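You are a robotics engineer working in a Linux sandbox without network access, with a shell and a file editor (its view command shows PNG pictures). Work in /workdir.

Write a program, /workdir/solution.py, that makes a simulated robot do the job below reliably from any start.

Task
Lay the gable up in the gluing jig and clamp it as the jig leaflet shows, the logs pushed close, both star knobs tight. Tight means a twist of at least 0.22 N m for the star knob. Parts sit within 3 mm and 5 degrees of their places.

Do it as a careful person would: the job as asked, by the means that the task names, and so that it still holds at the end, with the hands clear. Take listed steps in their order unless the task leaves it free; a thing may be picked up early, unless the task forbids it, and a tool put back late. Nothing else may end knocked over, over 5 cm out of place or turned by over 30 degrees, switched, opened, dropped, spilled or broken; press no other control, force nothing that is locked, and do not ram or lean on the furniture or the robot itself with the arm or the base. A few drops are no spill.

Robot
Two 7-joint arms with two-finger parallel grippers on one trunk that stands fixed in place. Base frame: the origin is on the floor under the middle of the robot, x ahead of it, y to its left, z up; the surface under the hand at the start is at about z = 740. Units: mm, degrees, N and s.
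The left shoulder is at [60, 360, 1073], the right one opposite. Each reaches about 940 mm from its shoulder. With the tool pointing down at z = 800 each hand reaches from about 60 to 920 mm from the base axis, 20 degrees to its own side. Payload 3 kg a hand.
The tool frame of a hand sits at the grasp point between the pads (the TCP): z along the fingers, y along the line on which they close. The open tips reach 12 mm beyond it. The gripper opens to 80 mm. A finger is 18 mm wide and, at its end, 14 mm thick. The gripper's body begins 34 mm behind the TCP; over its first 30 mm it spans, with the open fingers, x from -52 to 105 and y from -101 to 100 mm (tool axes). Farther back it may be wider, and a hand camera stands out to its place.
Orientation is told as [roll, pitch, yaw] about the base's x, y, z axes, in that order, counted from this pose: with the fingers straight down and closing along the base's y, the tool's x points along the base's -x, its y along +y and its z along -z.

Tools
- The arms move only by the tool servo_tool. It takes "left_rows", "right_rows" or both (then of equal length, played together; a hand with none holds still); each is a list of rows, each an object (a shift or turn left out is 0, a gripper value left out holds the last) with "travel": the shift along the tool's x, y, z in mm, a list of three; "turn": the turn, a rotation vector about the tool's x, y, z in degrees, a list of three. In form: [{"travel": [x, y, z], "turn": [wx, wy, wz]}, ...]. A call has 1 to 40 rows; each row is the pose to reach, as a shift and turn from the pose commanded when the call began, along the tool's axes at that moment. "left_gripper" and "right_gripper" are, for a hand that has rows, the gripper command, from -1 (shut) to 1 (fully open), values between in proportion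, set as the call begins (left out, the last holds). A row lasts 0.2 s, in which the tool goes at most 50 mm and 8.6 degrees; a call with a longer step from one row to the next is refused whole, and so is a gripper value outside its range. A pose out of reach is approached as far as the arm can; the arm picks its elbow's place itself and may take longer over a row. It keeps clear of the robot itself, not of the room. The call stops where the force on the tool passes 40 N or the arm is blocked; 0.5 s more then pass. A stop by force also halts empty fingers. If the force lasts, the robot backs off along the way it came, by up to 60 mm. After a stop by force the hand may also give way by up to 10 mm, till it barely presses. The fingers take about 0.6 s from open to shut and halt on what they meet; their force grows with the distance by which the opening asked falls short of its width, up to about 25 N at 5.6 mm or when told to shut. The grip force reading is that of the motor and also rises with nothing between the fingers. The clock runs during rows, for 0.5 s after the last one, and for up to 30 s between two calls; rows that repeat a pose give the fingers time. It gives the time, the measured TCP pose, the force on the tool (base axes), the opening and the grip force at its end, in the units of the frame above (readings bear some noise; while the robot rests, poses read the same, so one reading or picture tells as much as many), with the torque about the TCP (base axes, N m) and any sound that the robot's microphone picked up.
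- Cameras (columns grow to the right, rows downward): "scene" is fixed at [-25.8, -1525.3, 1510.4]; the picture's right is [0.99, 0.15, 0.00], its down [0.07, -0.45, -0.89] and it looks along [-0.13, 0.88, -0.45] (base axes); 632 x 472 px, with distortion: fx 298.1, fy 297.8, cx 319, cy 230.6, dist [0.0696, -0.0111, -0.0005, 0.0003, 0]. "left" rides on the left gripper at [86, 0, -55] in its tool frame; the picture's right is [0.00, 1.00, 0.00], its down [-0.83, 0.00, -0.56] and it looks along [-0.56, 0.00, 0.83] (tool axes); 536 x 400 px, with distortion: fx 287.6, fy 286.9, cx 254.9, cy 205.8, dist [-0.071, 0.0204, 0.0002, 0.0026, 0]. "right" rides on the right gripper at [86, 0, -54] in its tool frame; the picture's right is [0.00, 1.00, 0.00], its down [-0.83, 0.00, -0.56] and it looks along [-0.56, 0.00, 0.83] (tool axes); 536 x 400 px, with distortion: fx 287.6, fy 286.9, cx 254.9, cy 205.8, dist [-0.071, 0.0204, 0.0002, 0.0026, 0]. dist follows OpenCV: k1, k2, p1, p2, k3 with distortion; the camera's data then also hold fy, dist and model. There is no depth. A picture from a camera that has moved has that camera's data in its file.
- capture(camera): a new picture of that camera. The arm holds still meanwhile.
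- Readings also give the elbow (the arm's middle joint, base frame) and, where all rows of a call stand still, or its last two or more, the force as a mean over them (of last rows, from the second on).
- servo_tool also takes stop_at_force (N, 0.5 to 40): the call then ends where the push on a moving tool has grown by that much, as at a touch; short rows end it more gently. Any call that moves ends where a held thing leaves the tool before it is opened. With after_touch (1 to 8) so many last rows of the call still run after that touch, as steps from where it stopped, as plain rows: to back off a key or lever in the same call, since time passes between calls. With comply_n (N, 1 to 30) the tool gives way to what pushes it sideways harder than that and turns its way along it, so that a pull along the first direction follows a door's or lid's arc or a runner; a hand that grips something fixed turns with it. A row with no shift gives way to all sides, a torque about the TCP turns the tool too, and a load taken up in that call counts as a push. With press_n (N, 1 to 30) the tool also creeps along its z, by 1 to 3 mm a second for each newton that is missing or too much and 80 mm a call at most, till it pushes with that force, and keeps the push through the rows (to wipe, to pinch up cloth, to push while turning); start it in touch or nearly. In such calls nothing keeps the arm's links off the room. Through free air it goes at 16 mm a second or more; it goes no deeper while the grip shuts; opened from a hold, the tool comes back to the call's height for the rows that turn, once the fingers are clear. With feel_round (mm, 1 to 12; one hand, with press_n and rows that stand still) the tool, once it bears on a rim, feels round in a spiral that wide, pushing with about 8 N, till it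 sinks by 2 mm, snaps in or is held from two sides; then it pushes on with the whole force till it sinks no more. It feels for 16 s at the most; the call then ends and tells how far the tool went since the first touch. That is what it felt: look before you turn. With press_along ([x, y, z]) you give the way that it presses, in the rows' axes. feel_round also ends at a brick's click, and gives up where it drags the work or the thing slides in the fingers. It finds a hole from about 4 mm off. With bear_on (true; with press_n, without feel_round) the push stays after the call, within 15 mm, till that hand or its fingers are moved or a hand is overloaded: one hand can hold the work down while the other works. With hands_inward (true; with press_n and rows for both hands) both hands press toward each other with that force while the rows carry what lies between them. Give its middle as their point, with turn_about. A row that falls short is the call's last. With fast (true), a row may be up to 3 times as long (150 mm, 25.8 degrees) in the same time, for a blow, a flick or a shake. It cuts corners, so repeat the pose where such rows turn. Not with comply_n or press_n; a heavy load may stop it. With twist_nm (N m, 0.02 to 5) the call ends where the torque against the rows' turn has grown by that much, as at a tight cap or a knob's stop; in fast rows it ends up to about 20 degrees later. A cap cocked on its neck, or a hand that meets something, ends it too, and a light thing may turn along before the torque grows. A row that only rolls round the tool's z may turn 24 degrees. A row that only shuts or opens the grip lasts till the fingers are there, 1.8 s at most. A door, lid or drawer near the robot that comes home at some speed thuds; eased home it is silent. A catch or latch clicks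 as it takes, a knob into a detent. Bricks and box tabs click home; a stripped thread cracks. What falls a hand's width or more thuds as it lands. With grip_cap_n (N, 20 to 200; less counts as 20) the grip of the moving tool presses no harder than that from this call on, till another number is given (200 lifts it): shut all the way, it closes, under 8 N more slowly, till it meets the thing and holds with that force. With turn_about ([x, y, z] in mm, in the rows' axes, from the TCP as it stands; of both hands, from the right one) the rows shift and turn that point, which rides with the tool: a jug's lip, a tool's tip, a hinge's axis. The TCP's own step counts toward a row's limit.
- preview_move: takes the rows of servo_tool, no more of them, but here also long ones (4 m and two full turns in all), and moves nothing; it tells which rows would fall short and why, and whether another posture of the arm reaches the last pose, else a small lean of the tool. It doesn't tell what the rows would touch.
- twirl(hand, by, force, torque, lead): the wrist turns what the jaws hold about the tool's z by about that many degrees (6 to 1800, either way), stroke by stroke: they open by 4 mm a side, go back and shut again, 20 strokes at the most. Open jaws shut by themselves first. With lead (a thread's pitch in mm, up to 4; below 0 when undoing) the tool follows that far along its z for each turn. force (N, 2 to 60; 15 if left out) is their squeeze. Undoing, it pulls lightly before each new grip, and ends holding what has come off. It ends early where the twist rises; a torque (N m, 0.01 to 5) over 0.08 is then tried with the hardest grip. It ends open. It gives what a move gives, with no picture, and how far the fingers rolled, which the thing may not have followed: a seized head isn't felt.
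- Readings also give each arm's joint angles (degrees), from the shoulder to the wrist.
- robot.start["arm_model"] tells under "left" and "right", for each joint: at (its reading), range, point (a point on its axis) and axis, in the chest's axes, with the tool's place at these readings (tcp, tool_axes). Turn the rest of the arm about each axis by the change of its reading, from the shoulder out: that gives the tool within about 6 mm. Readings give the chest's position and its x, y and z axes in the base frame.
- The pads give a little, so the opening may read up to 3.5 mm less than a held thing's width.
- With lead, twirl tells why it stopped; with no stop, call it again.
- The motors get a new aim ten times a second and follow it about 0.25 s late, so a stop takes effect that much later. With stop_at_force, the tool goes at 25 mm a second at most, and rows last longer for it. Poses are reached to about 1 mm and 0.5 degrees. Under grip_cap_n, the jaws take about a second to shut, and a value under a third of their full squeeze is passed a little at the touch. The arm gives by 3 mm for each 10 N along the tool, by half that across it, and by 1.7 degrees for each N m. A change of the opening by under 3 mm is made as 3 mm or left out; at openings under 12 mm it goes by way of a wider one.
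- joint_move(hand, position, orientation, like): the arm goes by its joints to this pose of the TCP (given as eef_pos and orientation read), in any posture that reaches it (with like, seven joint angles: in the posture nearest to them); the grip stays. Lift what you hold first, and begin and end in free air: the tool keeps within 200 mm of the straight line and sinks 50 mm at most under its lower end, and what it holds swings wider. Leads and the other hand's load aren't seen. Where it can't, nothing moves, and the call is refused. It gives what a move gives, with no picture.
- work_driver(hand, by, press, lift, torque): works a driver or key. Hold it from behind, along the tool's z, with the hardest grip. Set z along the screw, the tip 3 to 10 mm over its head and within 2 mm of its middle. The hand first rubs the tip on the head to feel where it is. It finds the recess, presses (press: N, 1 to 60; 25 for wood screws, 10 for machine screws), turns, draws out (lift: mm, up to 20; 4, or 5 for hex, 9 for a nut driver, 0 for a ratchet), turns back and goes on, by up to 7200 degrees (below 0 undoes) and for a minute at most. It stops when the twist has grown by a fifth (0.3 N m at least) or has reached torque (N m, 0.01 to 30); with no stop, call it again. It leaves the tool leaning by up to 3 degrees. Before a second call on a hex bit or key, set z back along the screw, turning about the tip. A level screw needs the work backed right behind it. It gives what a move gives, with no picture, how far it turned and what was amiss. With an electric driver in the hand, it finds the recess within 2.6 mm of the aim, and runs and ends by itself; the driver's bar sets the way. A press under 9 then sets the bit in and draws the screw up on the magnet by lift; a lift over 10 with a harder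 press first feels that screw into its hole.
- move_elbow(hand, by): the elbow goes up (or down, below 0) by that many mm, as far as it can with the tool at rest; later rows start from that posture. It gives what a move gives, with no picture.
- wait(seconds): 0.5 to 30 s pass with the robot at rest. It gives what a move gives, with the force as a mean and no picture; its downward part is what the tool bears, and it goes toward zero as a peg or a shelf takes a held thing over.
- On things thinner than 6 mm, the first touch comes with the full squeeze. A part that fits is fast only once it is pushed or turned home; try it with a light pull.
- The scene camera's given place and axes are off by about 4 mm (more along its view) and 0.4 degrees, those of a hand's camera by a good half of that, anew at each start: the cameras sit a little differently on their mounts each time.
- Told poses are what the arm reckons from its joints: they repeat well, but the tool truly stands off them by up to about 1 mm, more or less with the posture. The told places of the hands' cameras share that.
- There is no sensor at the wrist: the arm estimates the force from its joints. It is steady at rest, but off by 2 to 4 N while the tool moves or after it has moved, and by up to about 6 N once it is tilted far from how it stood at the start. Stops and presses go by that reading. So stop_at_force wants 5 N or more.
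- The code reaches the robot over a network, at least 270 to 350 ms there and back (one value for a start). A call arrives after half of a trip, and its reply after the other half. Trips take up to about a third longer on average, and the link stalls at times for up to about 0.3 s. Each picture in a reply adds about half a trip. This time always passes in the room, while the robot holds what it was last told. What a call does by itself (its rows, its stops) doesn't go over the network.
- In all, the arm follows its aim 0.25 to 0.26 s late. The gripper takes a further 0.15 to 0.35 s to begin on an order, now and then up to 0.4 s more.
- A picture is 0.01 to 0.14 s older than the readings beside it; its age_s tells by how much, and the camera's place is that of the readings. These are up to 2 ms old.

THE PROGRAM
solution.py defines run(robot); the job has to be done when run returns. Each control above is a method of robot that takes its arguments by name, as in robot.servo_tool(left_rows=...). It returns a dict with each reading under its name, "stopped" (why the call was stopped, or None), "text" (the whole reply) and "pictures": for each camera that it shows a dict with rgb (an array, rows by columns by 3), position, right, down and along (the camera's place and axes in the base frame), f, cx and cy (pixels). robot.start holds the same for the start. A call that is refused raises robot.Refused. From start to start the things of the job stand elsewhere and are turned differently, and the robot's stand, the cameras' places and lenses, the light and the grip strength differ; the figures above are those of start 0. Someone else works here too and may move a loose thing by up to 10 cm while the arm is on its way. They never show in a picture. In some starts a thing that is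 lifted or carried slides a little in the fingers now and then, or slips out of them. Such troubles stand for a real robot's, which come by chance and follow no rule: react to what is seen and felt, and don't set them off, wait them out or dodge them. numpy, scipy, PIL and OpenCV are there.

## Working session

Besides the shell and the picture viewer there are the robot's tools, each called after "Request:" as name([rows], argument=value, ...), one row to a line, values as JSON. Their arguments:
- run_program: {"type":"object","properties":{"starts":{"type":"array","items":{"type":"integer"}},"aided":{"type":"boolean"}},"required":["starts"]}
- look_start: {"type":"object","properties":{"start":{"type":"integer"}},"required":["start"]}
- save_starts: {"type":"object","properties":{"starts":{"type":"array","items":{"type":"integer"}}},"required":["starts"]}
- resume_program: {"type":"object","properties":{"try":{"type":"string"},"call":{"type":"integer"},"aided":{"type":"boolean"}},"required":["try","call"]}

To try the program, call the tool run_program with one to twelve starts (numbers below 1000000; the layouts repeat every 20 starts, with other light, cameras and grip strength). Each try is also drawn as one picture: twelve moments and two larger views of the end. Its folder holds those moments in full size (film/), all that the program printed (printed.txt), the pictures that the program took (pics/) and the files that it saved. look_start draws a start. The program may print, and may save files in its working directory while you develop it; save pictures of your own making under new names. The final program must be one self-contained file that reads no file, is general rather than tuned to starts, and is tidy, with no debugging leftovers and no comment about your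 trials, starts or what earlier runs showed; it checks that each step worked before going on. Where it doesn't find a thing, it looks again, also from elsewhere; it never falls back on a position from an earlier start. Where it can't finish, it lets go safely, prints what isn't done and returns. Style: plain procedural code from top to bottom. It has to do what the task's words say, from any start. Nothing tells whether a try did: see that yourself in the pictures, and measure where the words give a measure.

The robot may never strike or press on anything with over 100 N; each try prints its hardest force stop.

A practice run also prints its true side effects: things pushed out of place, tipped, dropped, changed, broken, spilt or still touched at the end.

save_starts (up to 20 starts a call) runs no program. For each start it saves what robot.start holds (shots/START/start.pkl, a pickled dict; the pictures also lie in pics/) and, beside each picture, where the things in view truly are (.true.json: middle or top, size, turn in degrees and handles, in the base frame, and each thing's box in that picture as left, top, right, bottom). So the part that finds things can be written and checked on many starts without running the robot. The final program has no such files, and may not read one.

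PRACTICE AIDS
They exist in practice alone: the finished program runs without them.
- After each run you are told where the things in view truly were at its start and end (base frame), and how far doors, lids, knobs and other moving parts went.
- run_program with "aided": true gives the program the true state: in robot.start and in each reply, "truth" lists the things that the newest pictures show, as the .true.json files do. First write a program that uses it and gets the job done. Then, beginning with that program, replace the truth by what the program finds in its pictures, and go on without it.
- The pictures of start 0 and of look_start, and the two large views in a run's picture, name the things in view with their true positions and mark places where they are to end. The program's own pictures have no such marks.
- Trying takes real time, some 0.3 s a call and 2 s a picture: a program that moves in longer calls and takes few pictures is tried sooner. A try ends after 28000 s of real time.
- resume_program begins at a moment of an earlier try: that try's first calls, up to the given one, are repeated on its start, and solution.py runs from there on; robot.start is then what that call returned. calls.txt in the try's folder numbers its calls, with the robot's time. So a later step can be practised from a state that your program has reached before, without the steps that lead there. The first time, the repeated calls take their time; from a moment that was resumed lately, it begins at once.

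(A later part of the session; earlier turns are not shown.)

```bash
cd /workdir; python3 -c "
import json
for s in range(20):
    al={}
    for c in ('scene','left','right'):
        t=json.load(open(f'shots/{s}/pics/000_{c}.true.json'))
        for th in t['things']:
            k=(th['name'],tuple(th.get('centre',th.get('top',[0]))))
            al[k]=th
    print('--',s)
    for k in sorted(al):
        th=al[k]
        if 'size' not in th: print('  ',th); continue
        print('  ',th['name'].ljust(18),[int(x) for x in th['centre']],int(th['yaw']),('TILT %d %s'%(th['tilt'],th['foot_top_z']) if th['tilt'] else ''),{k:v for k,v in th.items() if k not in ('name','centre','size','yaw','tilt','foot_top_z','box')} or '')
" > truth_all.txt; sed -n '/-- 5/,$p' truth_all.txt | grep -v leaflet
```

```text
-- 5
   clamp board        [450, -235, 751] -90  
   clamping bar       [304, -157, 755] 117  
   clamping bar       [400, -215, 755] -90  
   {'name': 'doll blanket', 'centre': [744.0, 525.0, 761.0], 'corners': [[696.0, 596.0, 741.0], [721.0, 427.0, 742.0], [845.0, 510.0, 743.0], [848.0, 643.0, 750.0]], 'top_z': 815.0, 'own_corners': [[713.0, 525.0, 741.0], [721.0, 427.0, 742.0], [759.0, 458.0, 753.0], [848.0, 643.0, 750.0]], 'lies_open': 0.29}
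   eaves mitered log  [475, 371, 756] -90  
   gable stock board  [450, 375, 744] -90  
   gluing jig         [470, 70, 771] -90  
   heel spacer        [519, -266, 756] -52  
   lower mitered log  [314, 327, 756] 131  
   peak mitered log   [322, 456, 756] -178  
   star knob          [516, -348, 759] 1  
   star knob          [592, -283, 759] -70  
   upper mitered log  [553, 314, 756] 90  
-- 6
   clamp board        [464, -195, 751] -89  
   clamping bar       [318, -210, 755] 121  
   clamping bar       [414, -176, 755] -89  
   eaves mitered log  [475, 421, 756] -90  
   gable stock board  [450, 425, 744] -90  
   gluing jig         [470, 120, 771] -90  
   heel spacer        [386, -331, 756] 161  
   heel spacer        [456, -277, 756] -3  
   lower mitered log  [345, 437, 756] -90  
   peak mitered log   [437, 526, 756] -84  
   star knob          [549, -189, 759] 99  
   star knob          [568, -299, 759] 92  
   thick washer       [482, -104, 758] -89  
   thick washer       [484, -174, 758] -89  
   upper mitered log  [540, 413, 756] -90  
-- 7
   clamp board        [550, -285, 751] -90  
   clamping bar       [407, -327, 755] 58  
   clamping bar       [635, -429, 755] -78  
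   eaves mitered log  [558, 322, 756] -89  
   gable stock board  [533, 326, 744] -89  
   gluing jig         [570, 20, 771] -90  
   heel spacer        [412, -210, 756] 106  
   heel spacer        [509, -478, 747] -146  
   lower mitered log  [427, 336, 756] -89  
   peak mitered log   [489, 402, 756] -112  
   star knob          [514, -371, 759] 149  
   star knob          [668, -229, 759] -112  
   thick washer       [570, -265, 758] -90  
   thick washer       [570, -195, 758] -90  
   upper mitered log  [623, 315, 756] -89  
-- 8
   clamp board        [426, -332, 751] -92  
   clamping bar       [477, -446, 755] 146  
   eaves mitered log  [475, 271, 756] -90  
   gable stock board  [450, 275, 744] -90  
   gluing jig         [470, -30, 771] -90  
   heel spacer        [553, -342, 756] 68  
   lower mitered log  [308, 348, 756] -114  
   peak mitered log   [410, 279, 756] -90  
   star knob          [493, -326, 759] -86  
   star knob          [537, -263, 759] 161  
   upper mitered log  [540, 263, 756] -90  
-- 9
   clamp board        [589, -241, 751] -94  
   clamping bar       [480, -214, 755] -94  
   clamping bar       [532, -198, 755] -104  
   eaves mitered log  [625, 371, 756] -90  
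   gable stock board  [600, 375, 744] -90  
   gluing jig         [620, 70, 771] -90  
   heel spacer        [518, -381, 756] 20  
   heel spacer        [722, -287, 756] -45  
   lower mitered log  [484, 417, 756] -61  
   peak mitered log   [560, 379, 756] -90  
   star knob          [603, -368, 759] 168  
   star knob          [682, -382, 759] -128  
   thick washer       [610, -223, 758] -94  
   thick washer       [615, -153, 758] -94  
   upper mitered log  [690, 363, 756] -90  
-- 10
   clamp board        [601, -280, 751] -91  
   clamping bar       [463, -251, 755] -90  
   clamping bar       [556, -328, 755] -89  
   eaves mitered log  [625, 321, 756] -90  
   gable stock board  [600, 325, 744] -90  
   gluing jig         [620, 20, 771] -90  
   heel spacer        [499, -373, 756] -130  
   heel spacer        [695, -433, 753] 43 TILT 33 [737.0, 769.0] 
   lower mitered log  [453, 321, 756] -117  
   peak mitered log   [560, 329, 756] -90  
   star knob          [565, -206, 759] -8  
   star knob          [731, -218, 759] -177  
   thick washer       [622, -260, 758] -91  
   thick washer       [622, -190, 758] -91  
   upper mitered log  [683, 248, 756] 79  
-- 11
   clamp board        [550, -335, 751] -90  
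   clamping bar       [383, -329, 746] 93  
   clamping bar       [500, -315, 755] -90  
   eaves mitered log  [575, 271, 756] -90  
   gable stock board  [550, 275, 744] -90  
   gluing jig         [570, -30, 771] -90  
   heel spacer        [545, -477, 756] 149  
   heel spacer        [625, -436, 756] -58  
   lower mitered log  [446, 381, 756] -70  
   peak mitered log   [401, 199, 756] 166  
   star knob          [447, -340, 759] -99  
   star knob          [643, -372, 759] -177  
   thick washer       [570, -315, 758] -90  
   thick washer       [570, -245, 758] -90  
   upper mitered log  [640, 263, 756] -90  
-- 12
   clamp board        [600, -235, 751] -90  
   clamping bar       [435, -294, 746] -89  
   clamping bar       [492, -172, 755] -86  
   eaves mitered log  [631, 354, 756] -98  
   gable stock board  [595, 382, 744] -92  
   gluing jig         [620, 70, 771] -90  
   heel spacer        [494, -302, 756] -166  
   heel spacer        [719, -185, 756] -106  
   lower mitered log  [491, 398, 756] -92  
   peak mitered log   [726, 285, 756] 89  
   star knob          [632, -392, 751] -90 TILT 3 [740.0, 762.0] 
   star knob          [745, -344, 759] 33  
   thick washer       [620, -215, 758] -90  
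   thick washer       [620, -145, 758] -90  
   upper mitered log  [684, 366, 756] -92  
-- 13
   clamp board        [501, -337, 751] -90  
   clamping bar       [351, -265, 755] 60 TILT 10 [740.0, 770.0] 
   clamping bar       [441, -287, 755] 83  
   eaves mitered log  [525, 271, 756] -90  
   gable stock board  [500, 275, 744] -90  
   gluing jig         [520, -30, 771] -90  
   heel spacer        [567, -304, 756] -168  
   heel spacer        [624, -314, 756] 175  
   lower mitered log  [420, 358, 756] -91  
   peak mitered log   [342, 232, 755] -114 TILT 14 [740.0, 769.0] 
   star knob          [573, -415, 759] 38  
   star knob          [648, -447, 759] -63  
   thick washer       [521, -317, 758] -90  
   thick washer       [521, -247, 758] -90  
   upper mitered log  [590, 263, 756] -90  
-- 14
   clamp board        [516, -190, 751] -90  
   clamping bar       [406, -170, 755] -90  
   clamping bar       [490, -255, 755] 86  
   eaves mitered log  [500, 418, 756] 93  
   gable stock board  [500, 425, 744] -90  
   gluing jig         [520, 120, 771] -90  
   heel spacer        [602, -298, 756] -142  
   lower mitered log  [377, 393, 756] -76  
   peak mitered log   [673, 449, 751] 70 TILT 28 [740.0, 762.0] 
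   star knob          [472, -125, 759] -23  
   star knob          [587, -151, 759] -126  
   thick washer       [536, -170, 758] -90  
   thick washer       [536, -100, 758] -90  
   upper mitered log  [451, 352, 756] -96  
-- 15
   clamp board        [444, -387, 751] -87  
   clamping bar       [352, -389, 755] 92  
   clamping bar       [393, -369, 755] -87  
   eaves mitered log  [475, 221, 756] -90  
   gable stock board  [450, 225, 744] -90  
   gluing jig         [470, -80, 771] -90  
   heel spacer        [538, -410, 756] -39  
   heel spacer        [589, -412, 756] 78  
   lower mitered log  [309, 194, 756] 84  
   peak mitered log   [396, 276, 756] -37  
   star knob          [474, -422, 759] 176  
   star knob          [589, -468, 759] 158  
   thick washer       [459, -296, 758] -87  
   thick washer       [463, -366, 758] -87  
   upper mitered log  [540, 213, 756] -90  
-- 16
   clamp board        [603, -343, 751] -92  
   clamping bar       [486, -281, 755] 92  
   clamping bar       [552, -439, 755] 107  
   {'name': 'doll blanket', 'centre': [894.0, 425.0, 761.0], 'corners': [[846.0, 495.0, 741.0], [871.0, 326.0, 742.0], [995.0, 410.0, 743.0], [998.0, 542.0, 750.0]], 'top_z': 815.0, 'own_corners': [[863.0, 425.0, 741.0], [871.0, 326.0, 742.0], [909.0, 357.0, 753.0], [998.0, 542.0, 750.0]], 'lies_open': 0.29, 'box': [520, 317, 540, 360]}
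   eaves mitered log  [625, 271, 756] -90  
   gable stock board  [600, 275, 744] -90  
   gluing jig         [620, -30, 771] -90  
   heel spacer        [640, -401, 756] 98  
   heel spacer        [689, -473, 756] -118  
   lower mitered log  [495, 287, 756] -90  
   peak mitered log   [417, 277, 750] -108 TILT 90 [740.0, 759.0] 
   star knob          [691, -269, 759] -116  
   star knob          [742, -413, 759] 40  
   thick washer       [623, -323, 758] -92  
   thick washer       [626, -253, 758] -92  
   upper mitered log  [690, 263, 756] -90  
-- 17
   clamp board        [652, -341, 751] -90  
   clamping bar       [523, -277, 755] 117  
   clamping bar       [602, -321, 755] -90  
   eaves mitered log  [677, 273, 756] -94  
   gable stock board  [652, 279, 744] -94  
   gluing jig         [670, -30, 771] -90  
   heel spacer        [494, -392, 753] -179 TILT 31 [740.0, 766.0] 
   heel spacer        [735, -440, 756] -42  
   lower mitered log  [509, 326, 756] -87  
   peak mitered log   [595, 355, 756] -120  
   star knob          [680, -386, 759] -103  
   star knob          [783, -336, 759] -26  
   thick washer       [671, -251, 758] -90  
   thick washer       [672, -321, 758] -90  
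   upper mitered log  [741, 261, 756] -94  
-- 18
   clamp board        [600, -285, 751] -90  
   clamping bar       [490, -265, 755] -90  
   clamping bar       [550, -265, 755] -90  
   eaves mitered log  [617, 323, 756] -91  
   gable stock board  [592, 327, 744] -91  
   gluing jig         [620, 20, 771] -90  
   heel spacer        [521, -377, 756] 129  
   heel spacer        [626, -439, 752] 84 TILT 27 [739.0, 765.0] 
   lower mitered log  [481, 381, 756] 83  
   peak mitered log   [532, 372, 756] 92  
   star knob          [668, -270, 759] 4  
   star knob          [671, -380, 759] -76  
   thick washer       [620, -265, 758] -90  
   thick washer       [620, -195, 758] -90  
   upper mitered log  [670, 278, 756] 95  
-- 19
   clamp board        [500, -285, 751] -90  
   clamping bar       [450, -265, 755] -90  
   clamping bar       [512, -391, 755] 77  
   eaves mitered log  [525, 321, 756] -90  
   gable stock board  [500, 325, 744] -90  
   gluing jig         [520, 20, 771] -90  
   heel spacer        [415, -381, 756] 126  
   heel spacer        [657, -286, 753] 90 TILT 34 [740.0, 767.0] 
   lower mitered log  [353, 288, 756] -90  
   peak mitered log   [645, 380, 756] 123  
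   star knob          [327, -335, 750] 128  
   star knob          [629, -234, 759] -38  
   thick washer       [520, -265, 758] -90  
   thick washer       [520, -195, 758] -90  
   upper mitered log  [564, 303, 756] 85  
```

View /workdir/pics/all0.png

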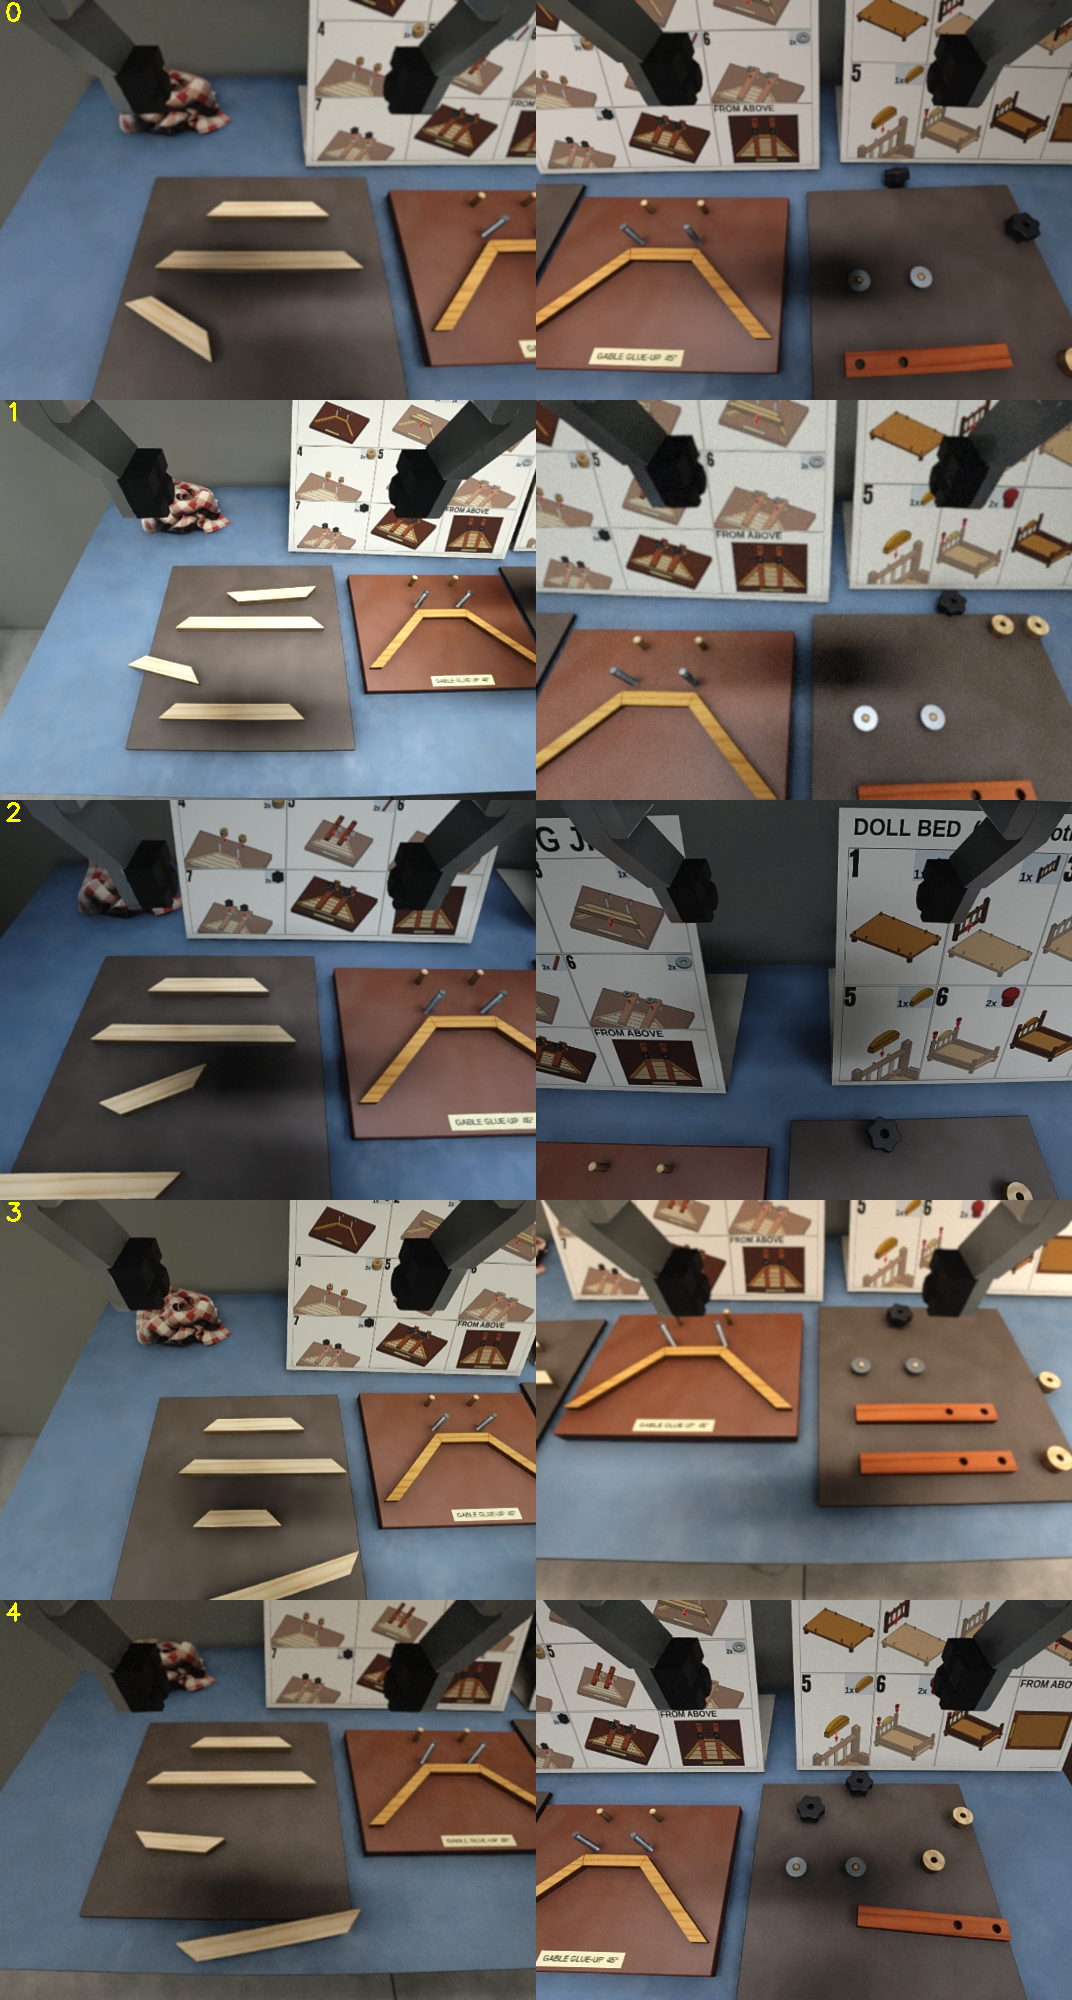

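```bash
mkdir -p /workdir/dev; cd /workdir; cat > dev/base.py <<'EOF'
import numpy as np, cv2, pickle
from scipy.spatial.transform import Rotation as Rot
DOWN = np.diag([-1.0, 1.0, -1.0])
S = {}
def rot(roll=0,pitch=0,yaw=0):
    return Rot.from_euler('xyz',[roll,pitch,yaw],degrees=True).as_matrix()@DOWN
def note(r):
    S['r']=r; return r
def pose(h):
    r=S['r']; return np.array(r[h+'_eef_pos'],float), rot(*r[h+'_orientation'])
def rows_to(h,p,R,step=45,ang=8):
    p0,R0=pose(h)
    d=R0.T@(np.array(p,float)-p0); w=Rot.from_matrix(R0.T@R).as_rotvec(degrees=True)
    n=int(max(1,np.ceil(np.linalg.norm(d)/step),np.ceil(np.linalg.norm(w)/ang)))
    return [{'travel':(d*k/n).tolist(),'turn':(w*k/n).tolist()} for k in range(1,n+1)]
def move(robot,h,p,R,step=45,**kw):
    r=note(robot.servo_tool(**{h+'_rows':rows_to(h,p,R,step)},**kw))
    print(h,'to',np.round(p,1),'got',r[h+'_eef_pos'],r[h+'_orientation'],'F',r[h+'_contact_force'],'w',r[h+'_gripper_width'],r['stopped'],list(r.get('pictures',{})))
    return r
def snap(robot,h,name):
    r=robot.capture(camera=h)
    pickle.dump(r['pictures'][h],open(name+'.pkl','wb'))
    return r
EOF
cat dev/base.py > solution.py; cat >> solution.py <<'EOF'
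def run(robot):
    note(robot.start)
    r=move(robot,'left',[500,400,1050],rot())
    print(r['text'], r.keys())
    r=move(robot,'right',[700,54,1000],rot(0,-20,0))
    r=snap(robot,'right','a'); print(r['text'], r.keys())
    for y in (170,54,-60):
        for x,z in ((770,990),(750,900)):
            move(robot,'right',[x,y,z],rot(0,-15,0))
            snap(robot,'right',f'l{y}_{z}')
    move(robot,'right',[700,20,950],rot(0,0,0))
    move(robot,'right',[700,20,900],rot(0,30,0))
    snap(robot,'right','jig1')
    move(robot,'right',[690,20,830],rot(0,0,0))
    snap(robot,'right','jig2')
    move(robot,'right',[600,20,830],rot(0,0,0))
    snap(robot,'right','jig3')
    move(robot,'right',[600,-200,1000],rot(0,0,0))
EOF
```

```text
(no output)
```

Request:
run_program(starts=[0], aided=true)

```text
start 0: the program ran to its end; ended at 27 s after 23 calls; force stops 0; side effects: none; picture: runs/003_start0/film.png
truly, at the start (base frame, mm): eaves mitered log middle [625.0, 321.0, 756.0], turned -90.0 degrees; lower mitered log middle [462.0, 302.0, 756.0], turned -70.0 degrees; upper mitered log middle [690.0, 313.0, 756.0], turned -90.0 degrees; peak mitered log middle [560.0, 403.0, 756.0], turned -118.0 degrees; heel spacer middle [523.0, -412.0, 756.0], turned -54.0 degrees; clamping bar middle [439.0, -377.0, 751.0], turned 92.0 degrees; thick washer middle [610.0, -201.0, 758.0], turned -88.0 degrees; heel spacer middle [437.0, -265.0, 753.0], turned 2.0 degrees; clamping bar middle [530.0, -264.0, 755.0], turned 91.0 degrees; thick washer middle [613.0, -271.0, 758.0], turned -88.0 degrees; star knob middle [758.0, -267.0, 753.0], turned 166.0 degrees; star knob middle [673.0, -414.0, 759.0], turned 39.0 degrees; gable stock board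 middle [600.0, 325.0, 744.0], turned -90.0 degrees; clamp board middle [594.0, -292.0, 751.0], turned -88.0 degrees; gluing jig middle [620.0, 20.0, 771.0], turned -90.0 degrees; jig leaflet middle [872.0, 54.0, 873.0], turned -89.0 degrees
truly, at the end (base frame, mm): eaves mitered log middle [625.0, 321.0, 756.0], turned -90.0 degrees; lower mitered log middle [462.0, 302.0, 756.0], turned -70.0 degrees; upper mitered log middle [690.0, 313.0, 756.0], turned -90.0 degrees; peak mitered log middle [560.0, 403.0, 756.0], turned -118.0 degrees; heel spacer middle [523.0, -412.0, 756.0], turned -54.0 degrees; clamping bar middle [439.0, -377.0, 751.0], turned 92.0 degrees; thick washer middle [610.0, -201.0, 758.0], turned -88.0 degrees; heel spacer middle [437.0, -265.0, 753.0], turned 2.0 degrees; clamping bar middle [530.0, -264.0, 755.0], turned 91.0 degrees; thick washer middle [613.0, -271.0, 758.0], turned -88.0 degrees; star knob middle [758.0, -267.0, 753.0], turned 166.0 degrees; star knob middle [673.0, -414.0, 759.0], turned 39.0 degrees; clamp board middle [594.0, -292.0, 751.0], turned -88.0 degrees; gable stock board middle [600.0, 325.0, 744.0], turned -90.0 degrees; gluing jig middle [620.0, 20.0, 771.0], turned -90.0 degrees; bed leaflet middle [889.0, -400.0, 873.0], turned -90.0 degrees
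: [499.8, 400.0, 1050.0]
left_orientation: [-0.1, 0.0, 0.1]
left_contact_force: [-0.6, -0.2, 0.6]
left_moment: [-0.24, -0.34, -0.03]
left_gripper_width: 80.1
left_gripper_force: 0.0
left_joint angles: [-0.4, -16.9, -4.7, 140.2, -1.5, 56.6, -4.0]
left_elbow: [47.1, 366.8, 1399.1]
right_eef_pos: [596.5, -152.4, 1022.8]
right_orientation: [0.0, 0.0, 0.0]
right_contact_force: [1.2, 0.5, 0.4]
right_moment: [0.06, -0.1, -0.1]
right_gripper_width: 80.1
right_gripper_force: 0.1
right_joint angles: [15.9, 7.4, 5.4, 116.6, -0.8, 56.1, 21.7]
right_elbow: [175.1, -318.9, 1376.0]
left joints allow a turn about the tool's z of: [250.0, -130.0]
chest position: [0.2, 0.2, 1072.9]
chest axes: [[1.0, 0.0001, -0.0003], [-0.0001, 1.0, 0.0001], [0.0003, -0.0001, 1.0]] dict_keys(['stopped', 'text', 't', 'left_eef_pos', 'left_orientation', 'left_contact_force', 'left_moment', 'left_gripper_width', 'left_gripper_force', 'left_joint angles', 'left_elbow', 'right_eef_pos', 'right_orientation', 'right_contact_force', 'right_moment', 'right_gripper_width', 'right_gripper_force', 'right_joint angles', 'right_elbow', "left joints allow a turn about the tool's z of", 'chest position', 'chest axes', 'truth', 'pictures'])
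right to [ 700   54 1000] got [699.7, 53.1, 1001.0] [0.0, -19.7, -0.1] F [0.0, -1.2, -0.4] w 80.1 None []
taken dict_keys(['stopped', 'text', 'taken', 'truth', 'pictures'])
right to [770 170 990] got [747.0, 134.1, 993.1] [0.1, -16.9, -0.1] F [0.3, -2.0, -1.4] w 80.1 None []
right to [750 170 900] got [745.6, 136.9, 983.2] [0.1, -16.6, -0.1] F [0.6, 0.7, -1.7] w 80.1 None []
right to [770  54 990] got [770.5, 54.0, 988.7] [0.2, -15.2, 0.2] F [0.7, -0.1, -0.5] w 80.1 None []
right to [750  54 900] got [749.2, 53.2, 900.5] [-0.4, -14.8, 0.3] F [-0.6, -0.9, -0.2] w 80.1 None []
right to [770 -60 990] got [769.3, -60.0, 989.4] [0.2, -14.8, -0.2] F [1.2, 0.4, -0.7] w 80.1 None []
right to [750 -60 900] got [751.3, -59.9, 900.5] [0.1, -15.3, -0.3] F [0.8, -0.3, -1.3] w 80.1 None []
right to [700  20 950] got [699.4, 19.4, 949.2] [-0.2, 0.0, 0.0] F [0.2, -0.5, -1.1] w 80.1 None []
right to [700  20 900] got [698.2, 18.9, 918.9] [-0.1, 18.9, 0.1] F [0.4, -1.1, 0.1] w 80.1 None []
right to [690  20 830] got [689.7, 19.4, 830.1] [0.2, 0.0, 0.0] F [1.1, -1.0, -1.2] w 80.1 None []
right to [600  20 830] got [599.8, 21.0, 830.0] [-0.1, -0.3, -0.1] F [-1.2, 0.3, -0.4] w 80.1 None []
right to [ 600 -200 1000] got [601.1, -199.6, 999.7] [0.0, 0.1, 0.1] F [1.6, 0.5, -1.5] w 80.1 None []
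```

```bash
cd /workdir; ls runs/003_start0 runs/003_start0/*/; cat runs/003_start0/calls.txt | cut -c1-200 | head -30; head -5 runs/003_start0/printed.txt
```

```text
runs/003_start0:
a.pkl
calls.txt
film
film.png
jig1.pkl
jig2.pkl
jig3.pkl
l-60_900.pkl
l-60_990.pkl
l170_900.pkl
l170_990.pkl
l54_900.pkl
l54_990.pkl
pics
printed.txt
solution.py

runs/003_start0/film/:
00_0s.png
01_0s.png
02_6s.png
03_6s.png
04_13s.png
05_13s.png
06_19s.png
07_19s.png
08_25s.png
09_25s.png
10_27s.png
11_27s.png

runs/003_start0/pics/:
000_left.json
000_left.png
000_right.json
000_right.png
000_scene.json
000_scene.png
003_right.json
003_right.png
006_right.json
006_right.png
008_right.json
008_right.png
010_right.json
010_right.png
013_right.json
013_right.png
015_right.json
015_right.png
017_right.json
017_right.png
021_right.json
021_right.png
023_right.json
023_right.png
026_right.json
026_right.png
1 1.5 s servo_tool
2 3.5 s servo_tool
3 3.8 s capture
4 5.9 s servo_tool
5 6.2 s capture
6 7.4 s servo_tool
7 7.7 s capture
8 10.1 s servo_tool
9 10.4 s capture
10 12.7 s servo_tool
11 13.0 s capture
12 14.8 s servo_tool
13 15.1 s capture
14 16.8 s servo_tool
15 17.1 s capture
16 18.6 s servo_tool
17 20.3 s servo_tool
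18 20.6 s capture
19 22.7 s servo_tool
20 23.0 s capture
21 24.5 s servo_tool
22 24.8 s capture
23 27.2 s servo_tool
left to [ 500  400 1050] got [499.8, 400.0, 1050.0] [-0.1, 0.0, 0.1] F [-0.6, -0.2, 0.6] w 80.1 None []
t: 1.5
left_eef_pos: [499.8, 400.0, 1050.0]
left_orientation: [-0.1, 0.0, 0.1]
left_contact_force: [-0.6, -0.2, 0.6]
```

View /workdir/runs/003_start0/film.png

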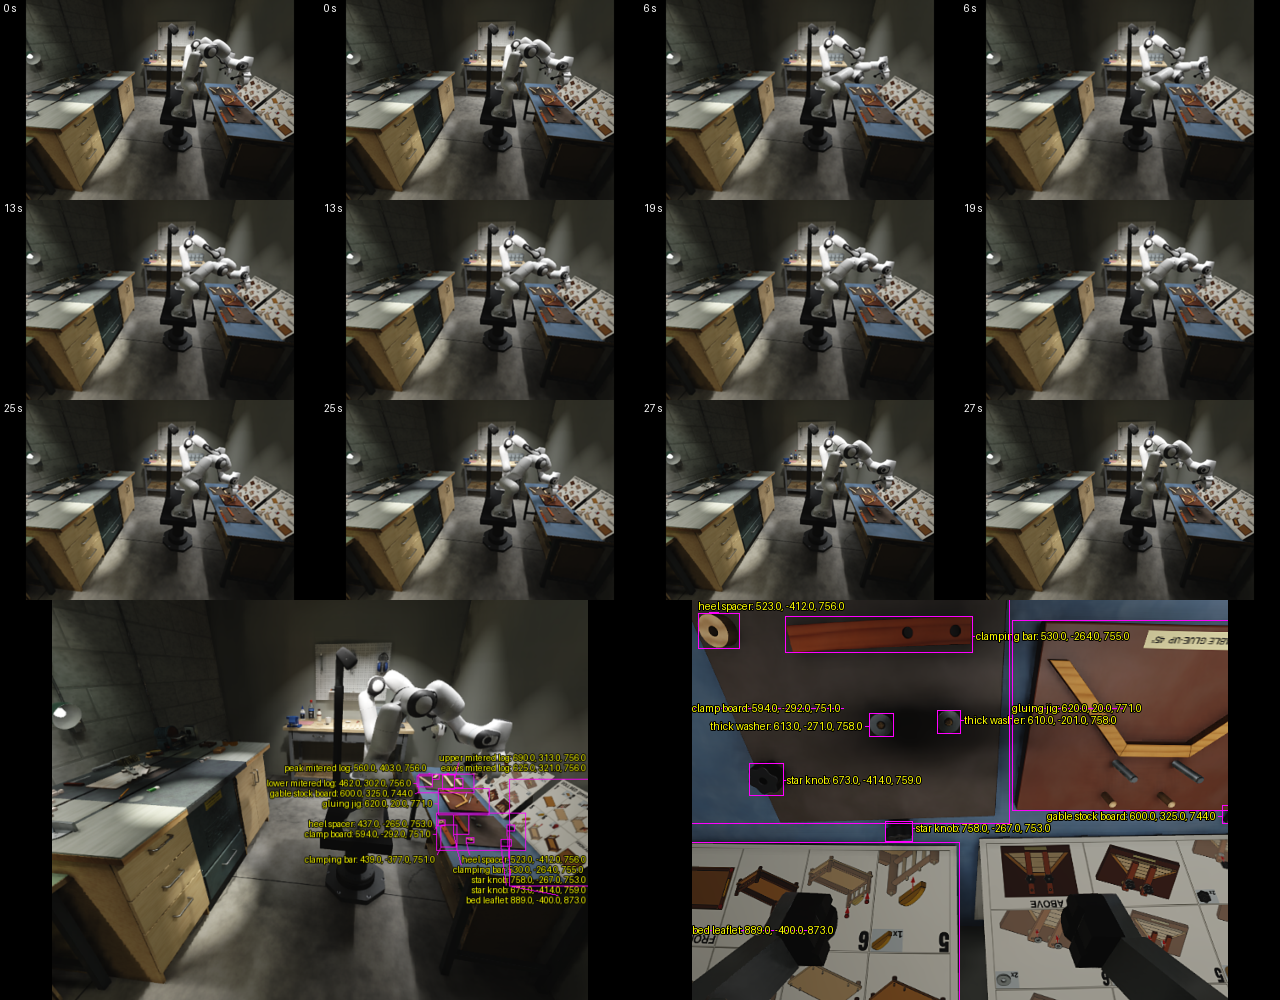

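```bash
cd /workdir; python3 -c "
import pickle, numpy as np, cv2
L=lambda n: pickle.load(open(f'runs/003_start0/{n}.pkl','rb'))['rgb'][::-1,::-1,::-1]
up=lambda a: cv2.resize(a,None,fx=1.6,fy=1.6,interpolation=cv2.INTER_CUBIC)
cv2.imwrite('pics/leaf.png',up(np.vstack([np.hstack([L('l170_990'),L('l54_990')]),np.hstack([L('l54_900'),L('l-60_900')])])))
cv2.imwrite('pics/jig.png',up(np.vstack([np.hstack([L('jig1'),L('jig2')]),np.hstack([L('jig3'),L('a')])])))
"
```

```text
(no output)
```

View /workdir/pics/leaf.png

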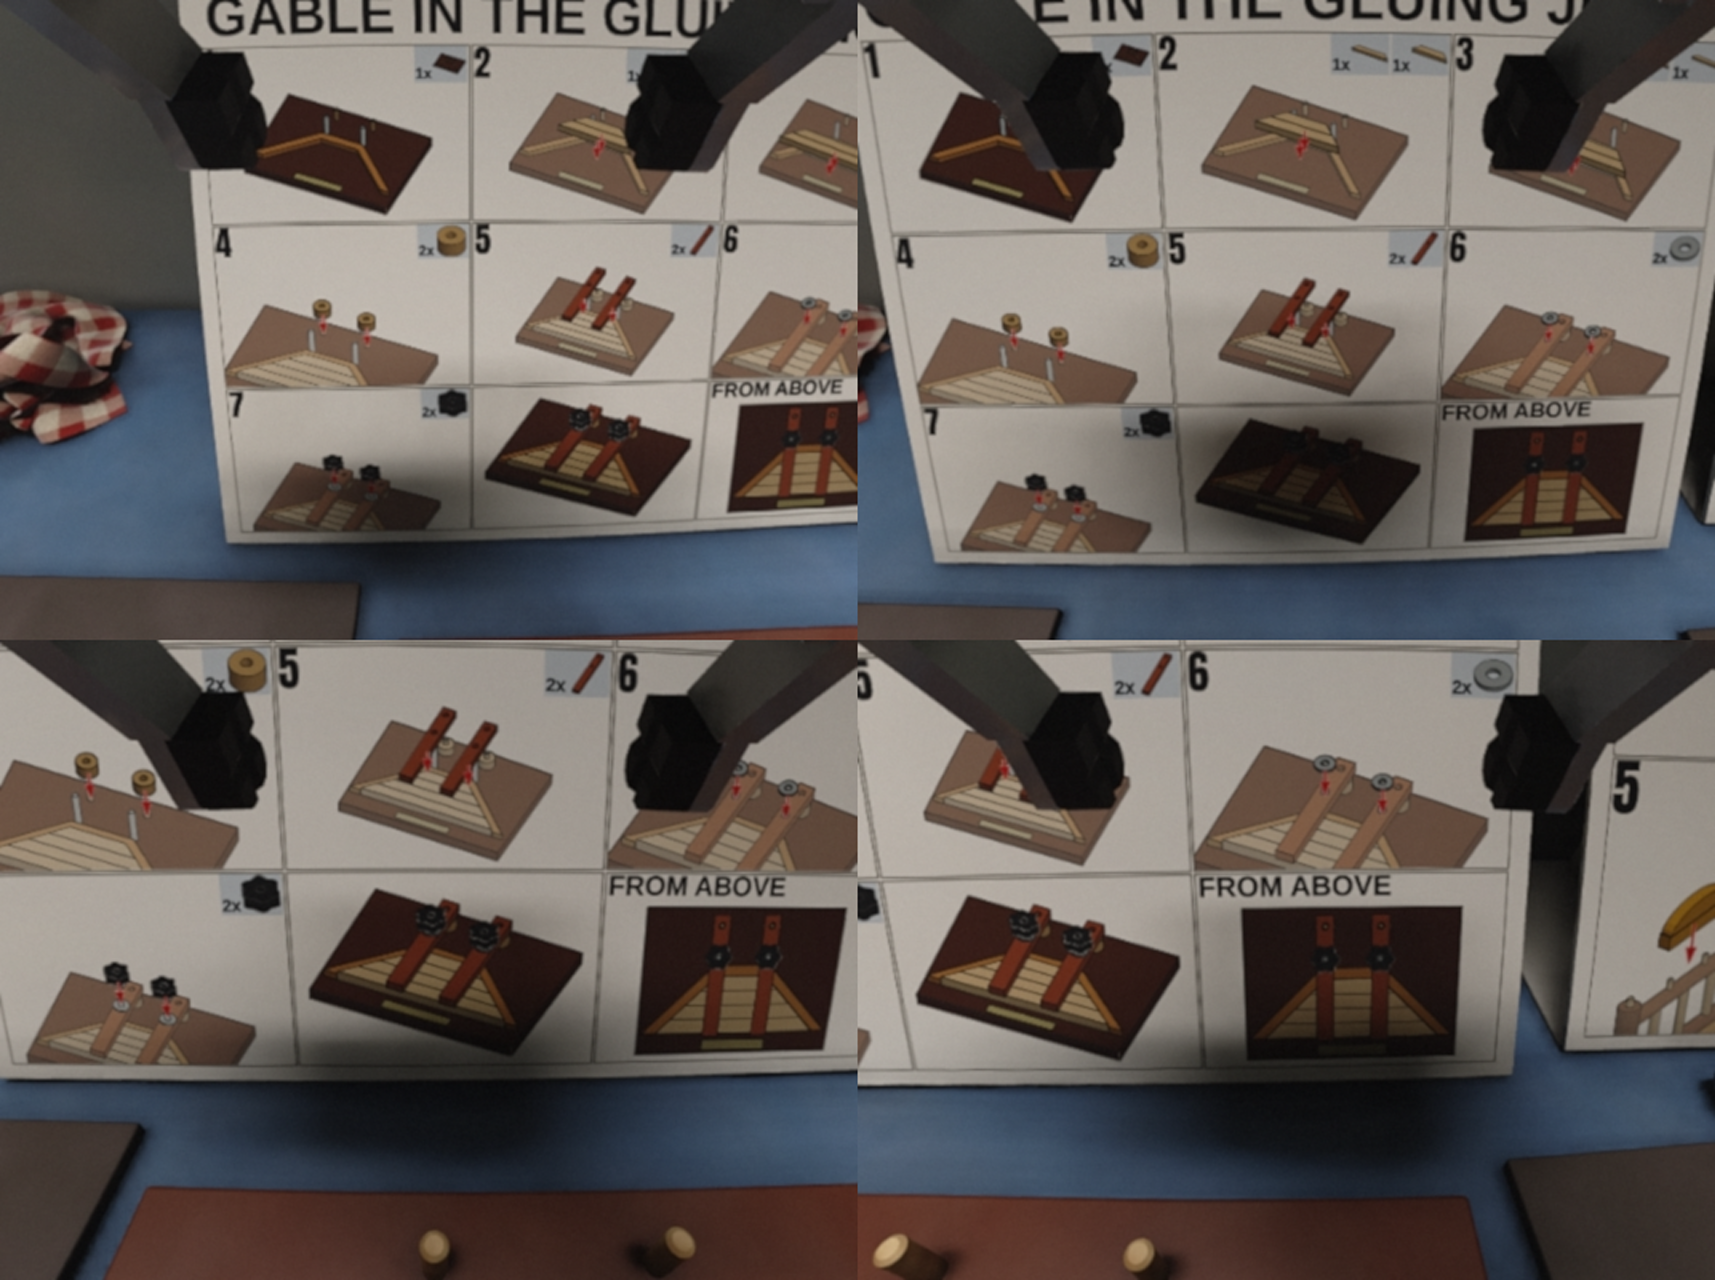

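View /workdir/pics/jig.png

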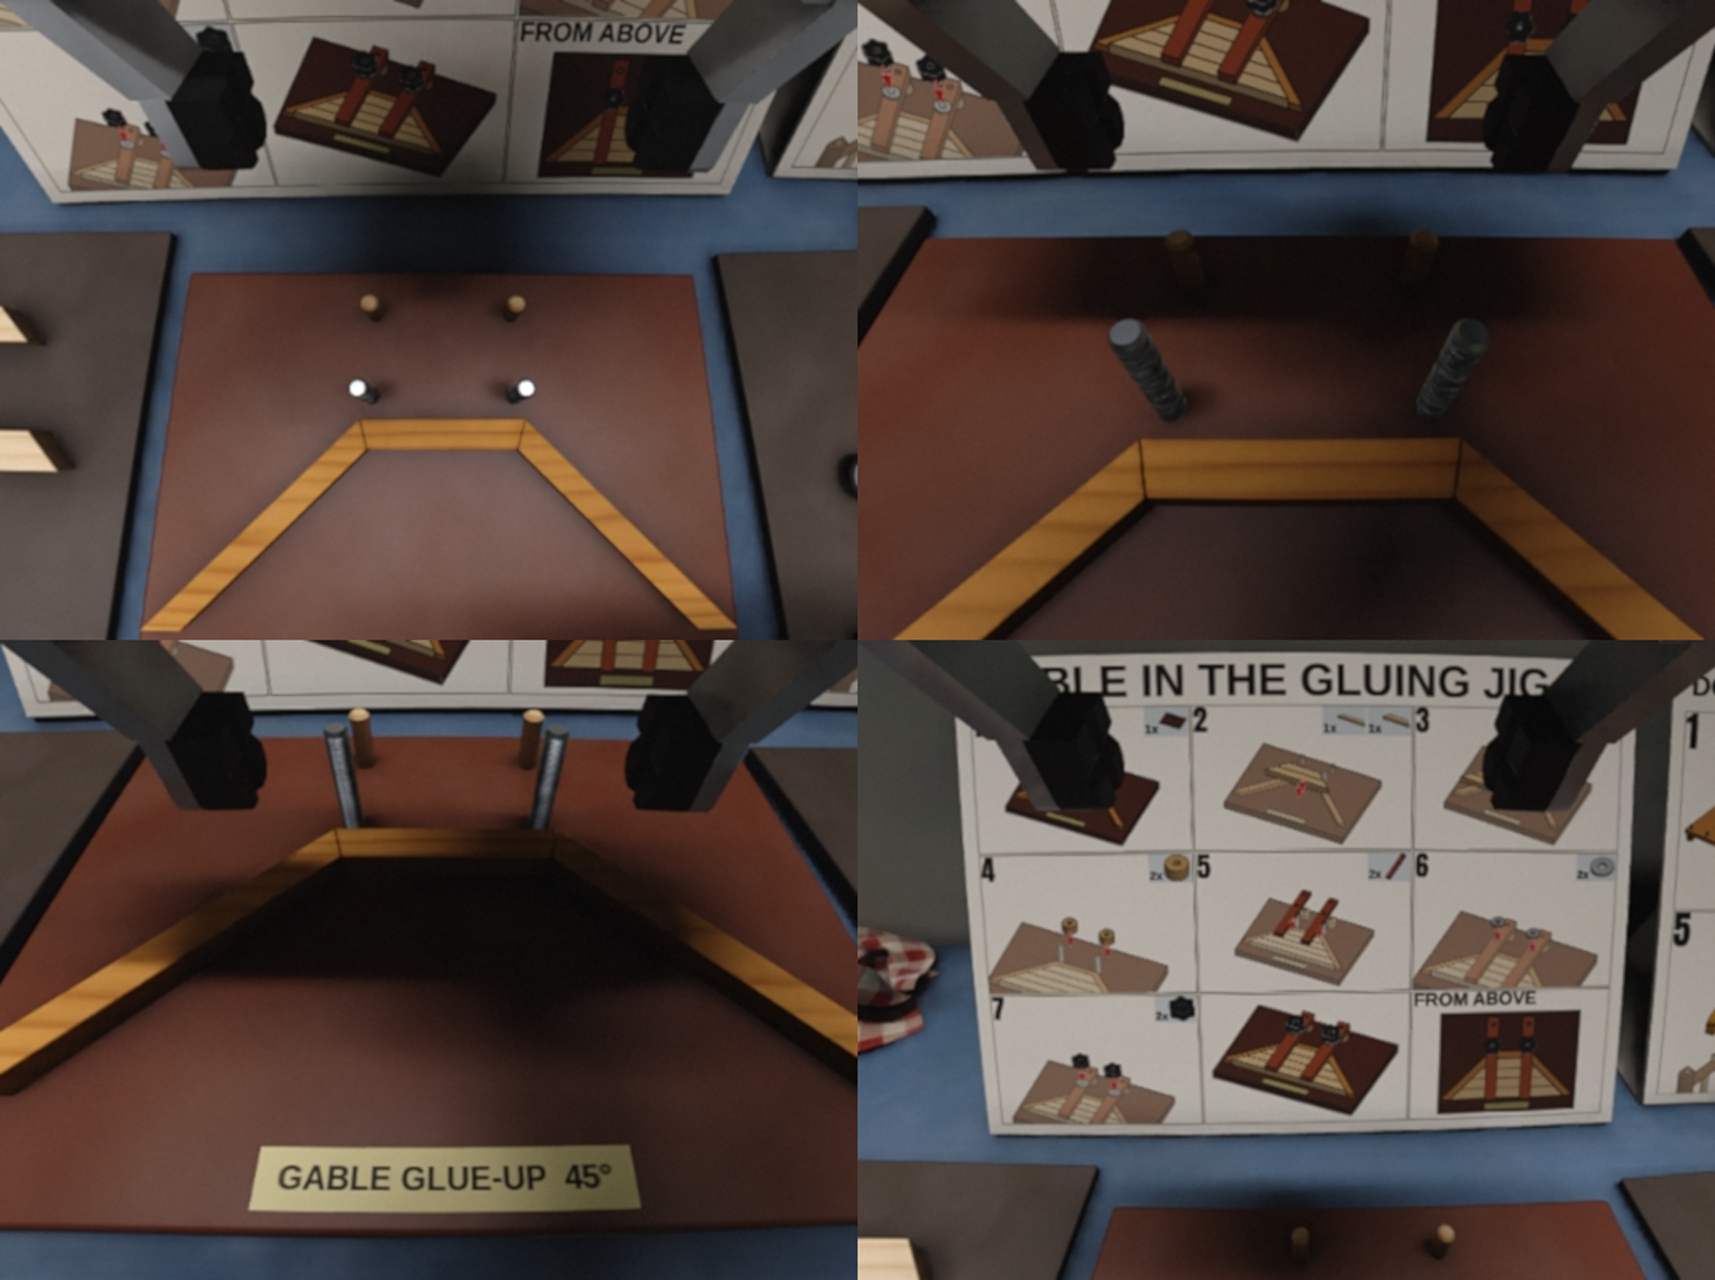

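```bash
cd /workdir; cat > dev/cam.py <<'EOF'
import numpy as np, cv2, pickle, json
def load(n): return pickle.load(open(n,'rb'))
def axes(p): return np.array([p['right'],p['down'],p['along']],float)
def project(p,X):
    X=np.asarray(X,float); c=(X-np.array(p['position']))@axes(p).T
    x=c[...,0]/c[...,2]; y=c[...,1]/c[...,2]; k1,k2,p1,p2,k3=p['dist']
    r=x*x+y*y; g=1+k1*r+k2*r*r+k3*r**3
    return np.stack([p['f']*(x*g+2*p1*x*y+p2*(r+2*x*x))+p['cx'],p['fy']*(y*g+p1*(r+2*y*y)+2*p2*x*y)+p['cy']],-1)
def ray(p,uv):
    K=np.array([[p['f'],0,p['cx']],[0,p['fy'],p['cy']],[0,0,1]])
    n=cv2.undistortPointsIter(np.array(uv,float).reshape(-1,1,2),K,np.array(p['dist'],float),None,None,(3,30,1e-9)).reshape(-1,2)
    d=np.c_[n,np.ones(len(n))]@axes(p); return d/np.linalg.norm(d,axis=1)[:,None]
def onz(p,uv,z):
    d=ray(p,uv); o=np.array(p['position']); return o+d*((z-o[2])/d[:,2])[:,None]
def tri(obs):
    A=np.zeros((3,3)); b=np.zeros(3)
    for p,uv in obs:
        d=ray(p,uv)[0]; M=np.eye(3)-np.outer(d,d); A+=M; b+=M@np.array(p['position'])
    X=np.linalg.solve(A,b); return X,[np.round(project(p,X)-uv,1) for p,uv in obs]
def ortho(p,c,z,half,s,grid=0):
    hx,hy=(half,half) if np.isscalar(half) else half
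    xs=c[0]+hx-np.arange(int(2*hx*s)+1)/s; ys=c[1]+hy-np.arange(int(2*hy*s)+1)/s
    X=np.stack(np.broadcast_arrays(xs[:,None],ys[None,:],float(z)),-1)
    uv=project(p,X).astype(np.float32)
    im=cv2.remap(np.ascontiguousarray(p['rgb']),uv[...,0],uv[...,1],cv2.INTER_CUBIC)
    if grid:
        for x in np.arange(np.ceil(xs[-1]/grid)*grid,xs[0],grid):
            r=int(round((xs[0]-x)*s)); im[r,::4]=(0,255,255); cv2.putText(im,str(int(x)),(2,r-2),0,0.4,(255,255,0),1)
        for y in np.arange(np.ceil(ys[-1]/grid)*grid,ys[0],grid):
            r=int(round((ys[0]-y)*s)); im[::4,r]=(0,255,255); cv2.putText(im,str(int(y)),(r+2,12),0,0.4,(255,255,0),1)
    return im
def save(n,im): cv2.imwrite(n,np.ascontiguousarray(im[:,:,::-1]))
def gam(im,g=0.6): return (255*(im/255.)**g).astype(np.uint8)
EOF
python3 -c "
import sys; sys.path.insert(0,'dev')
from cam import *
J=[load(f'runs/003_start0/jig{i}.pkl') for i in (1,2,3)]
def px(i,x,y):
    x=(x+.5)/1.6-.5-(536 if i==1 else 0); y=(y+.5)/1.6-.5-(400 if i==2 else 0); return (J[i],np.array([535-x,399-y]))
for n,o in dict(studL=[(0,358,388),(1,1128,334),(2,335,730)],studR=[(0,526,388),(1,1470,334),(2,556,733)],pinL=[(0,369,302),(1,1180,241),(2,358,715)],pinR=[(0,516,303),(1,1424,241),(2,533,716)],
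  fenceOL=[(0,361,420),(1,1141,439),(2,335,828)],fenceOR=[(0,525,420),(1,1461,439),(2,555,830)],fenceIL=[(0,366,449),(1,1145,498),(2,338,856)],fenceIR=[(0,519,449),(1,1455,498)],
  cornerL=[(0,191,273),(1,927,239),(2,143,737)],cornerR=[(0,693,276),(1,1677,240),(2,750,740)]).items():
    print(n,*tri([px(*a) for a in o]))
save('pics/o.png',gam(ortho(J[0],(650,20),764,(85,150),4,10)))
"
```

```text
studL [652.70952811  56.61304476 804.80977837] [array([ 0.4, -0.6]), array([-0. ,  1.9]), array([-0.5, -0.8])]
studR [653.06367826 -13.97431344 804.00385375] [array([ 0.2, -0.5]), array([0.3, 1.7]), array([-0.4, -0.6])]
pinL [695.65764346  57.01600569 786.46091963] [array([ 0.2, -0.5]), array([0.4, 1.8]), array([-0.6, -0.9])]
pinR [695.32696999 -13.83677048 786.67993191] [array([-0. , -0.5]), array([0.6, 1.7]), array([-0.4, -0.7])]
fenceOL [640.35026201  60.40140998 775.26123916] [array([ 0.6, -0.6]), array([-0.3,  1.5]), array([-0.8, -0.4])]
fenceOR [640.61068988 -17.79480798 774.49641307] [array([ 0.4, -0.6]), array([1.1, 1.6]), array([-1.1, -0.3])]
fenceIL [626.83128426  57.37547863 774.63395458] [array([ 0.5, -0.9]), array([0.6, 2.3]), array([-1.1, -0.6])]
fenceIR [627.31215302 -15.88704224 768.65281241] [array([-0.3, -0.2]), array([0.6, 0.3])]
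cornerL [718.02503326 162.58502289 764.63871391] [array([ 3.2, -0.7]), array([3.3, 1.4]), array([-6.2, -1.8])]
cornerR [ 716.891107   -119.35459142  765.14983082] [array([-3.9, -1.1]), array([-3.7,  1.4]), array([ 7.5, -1.7])]
```

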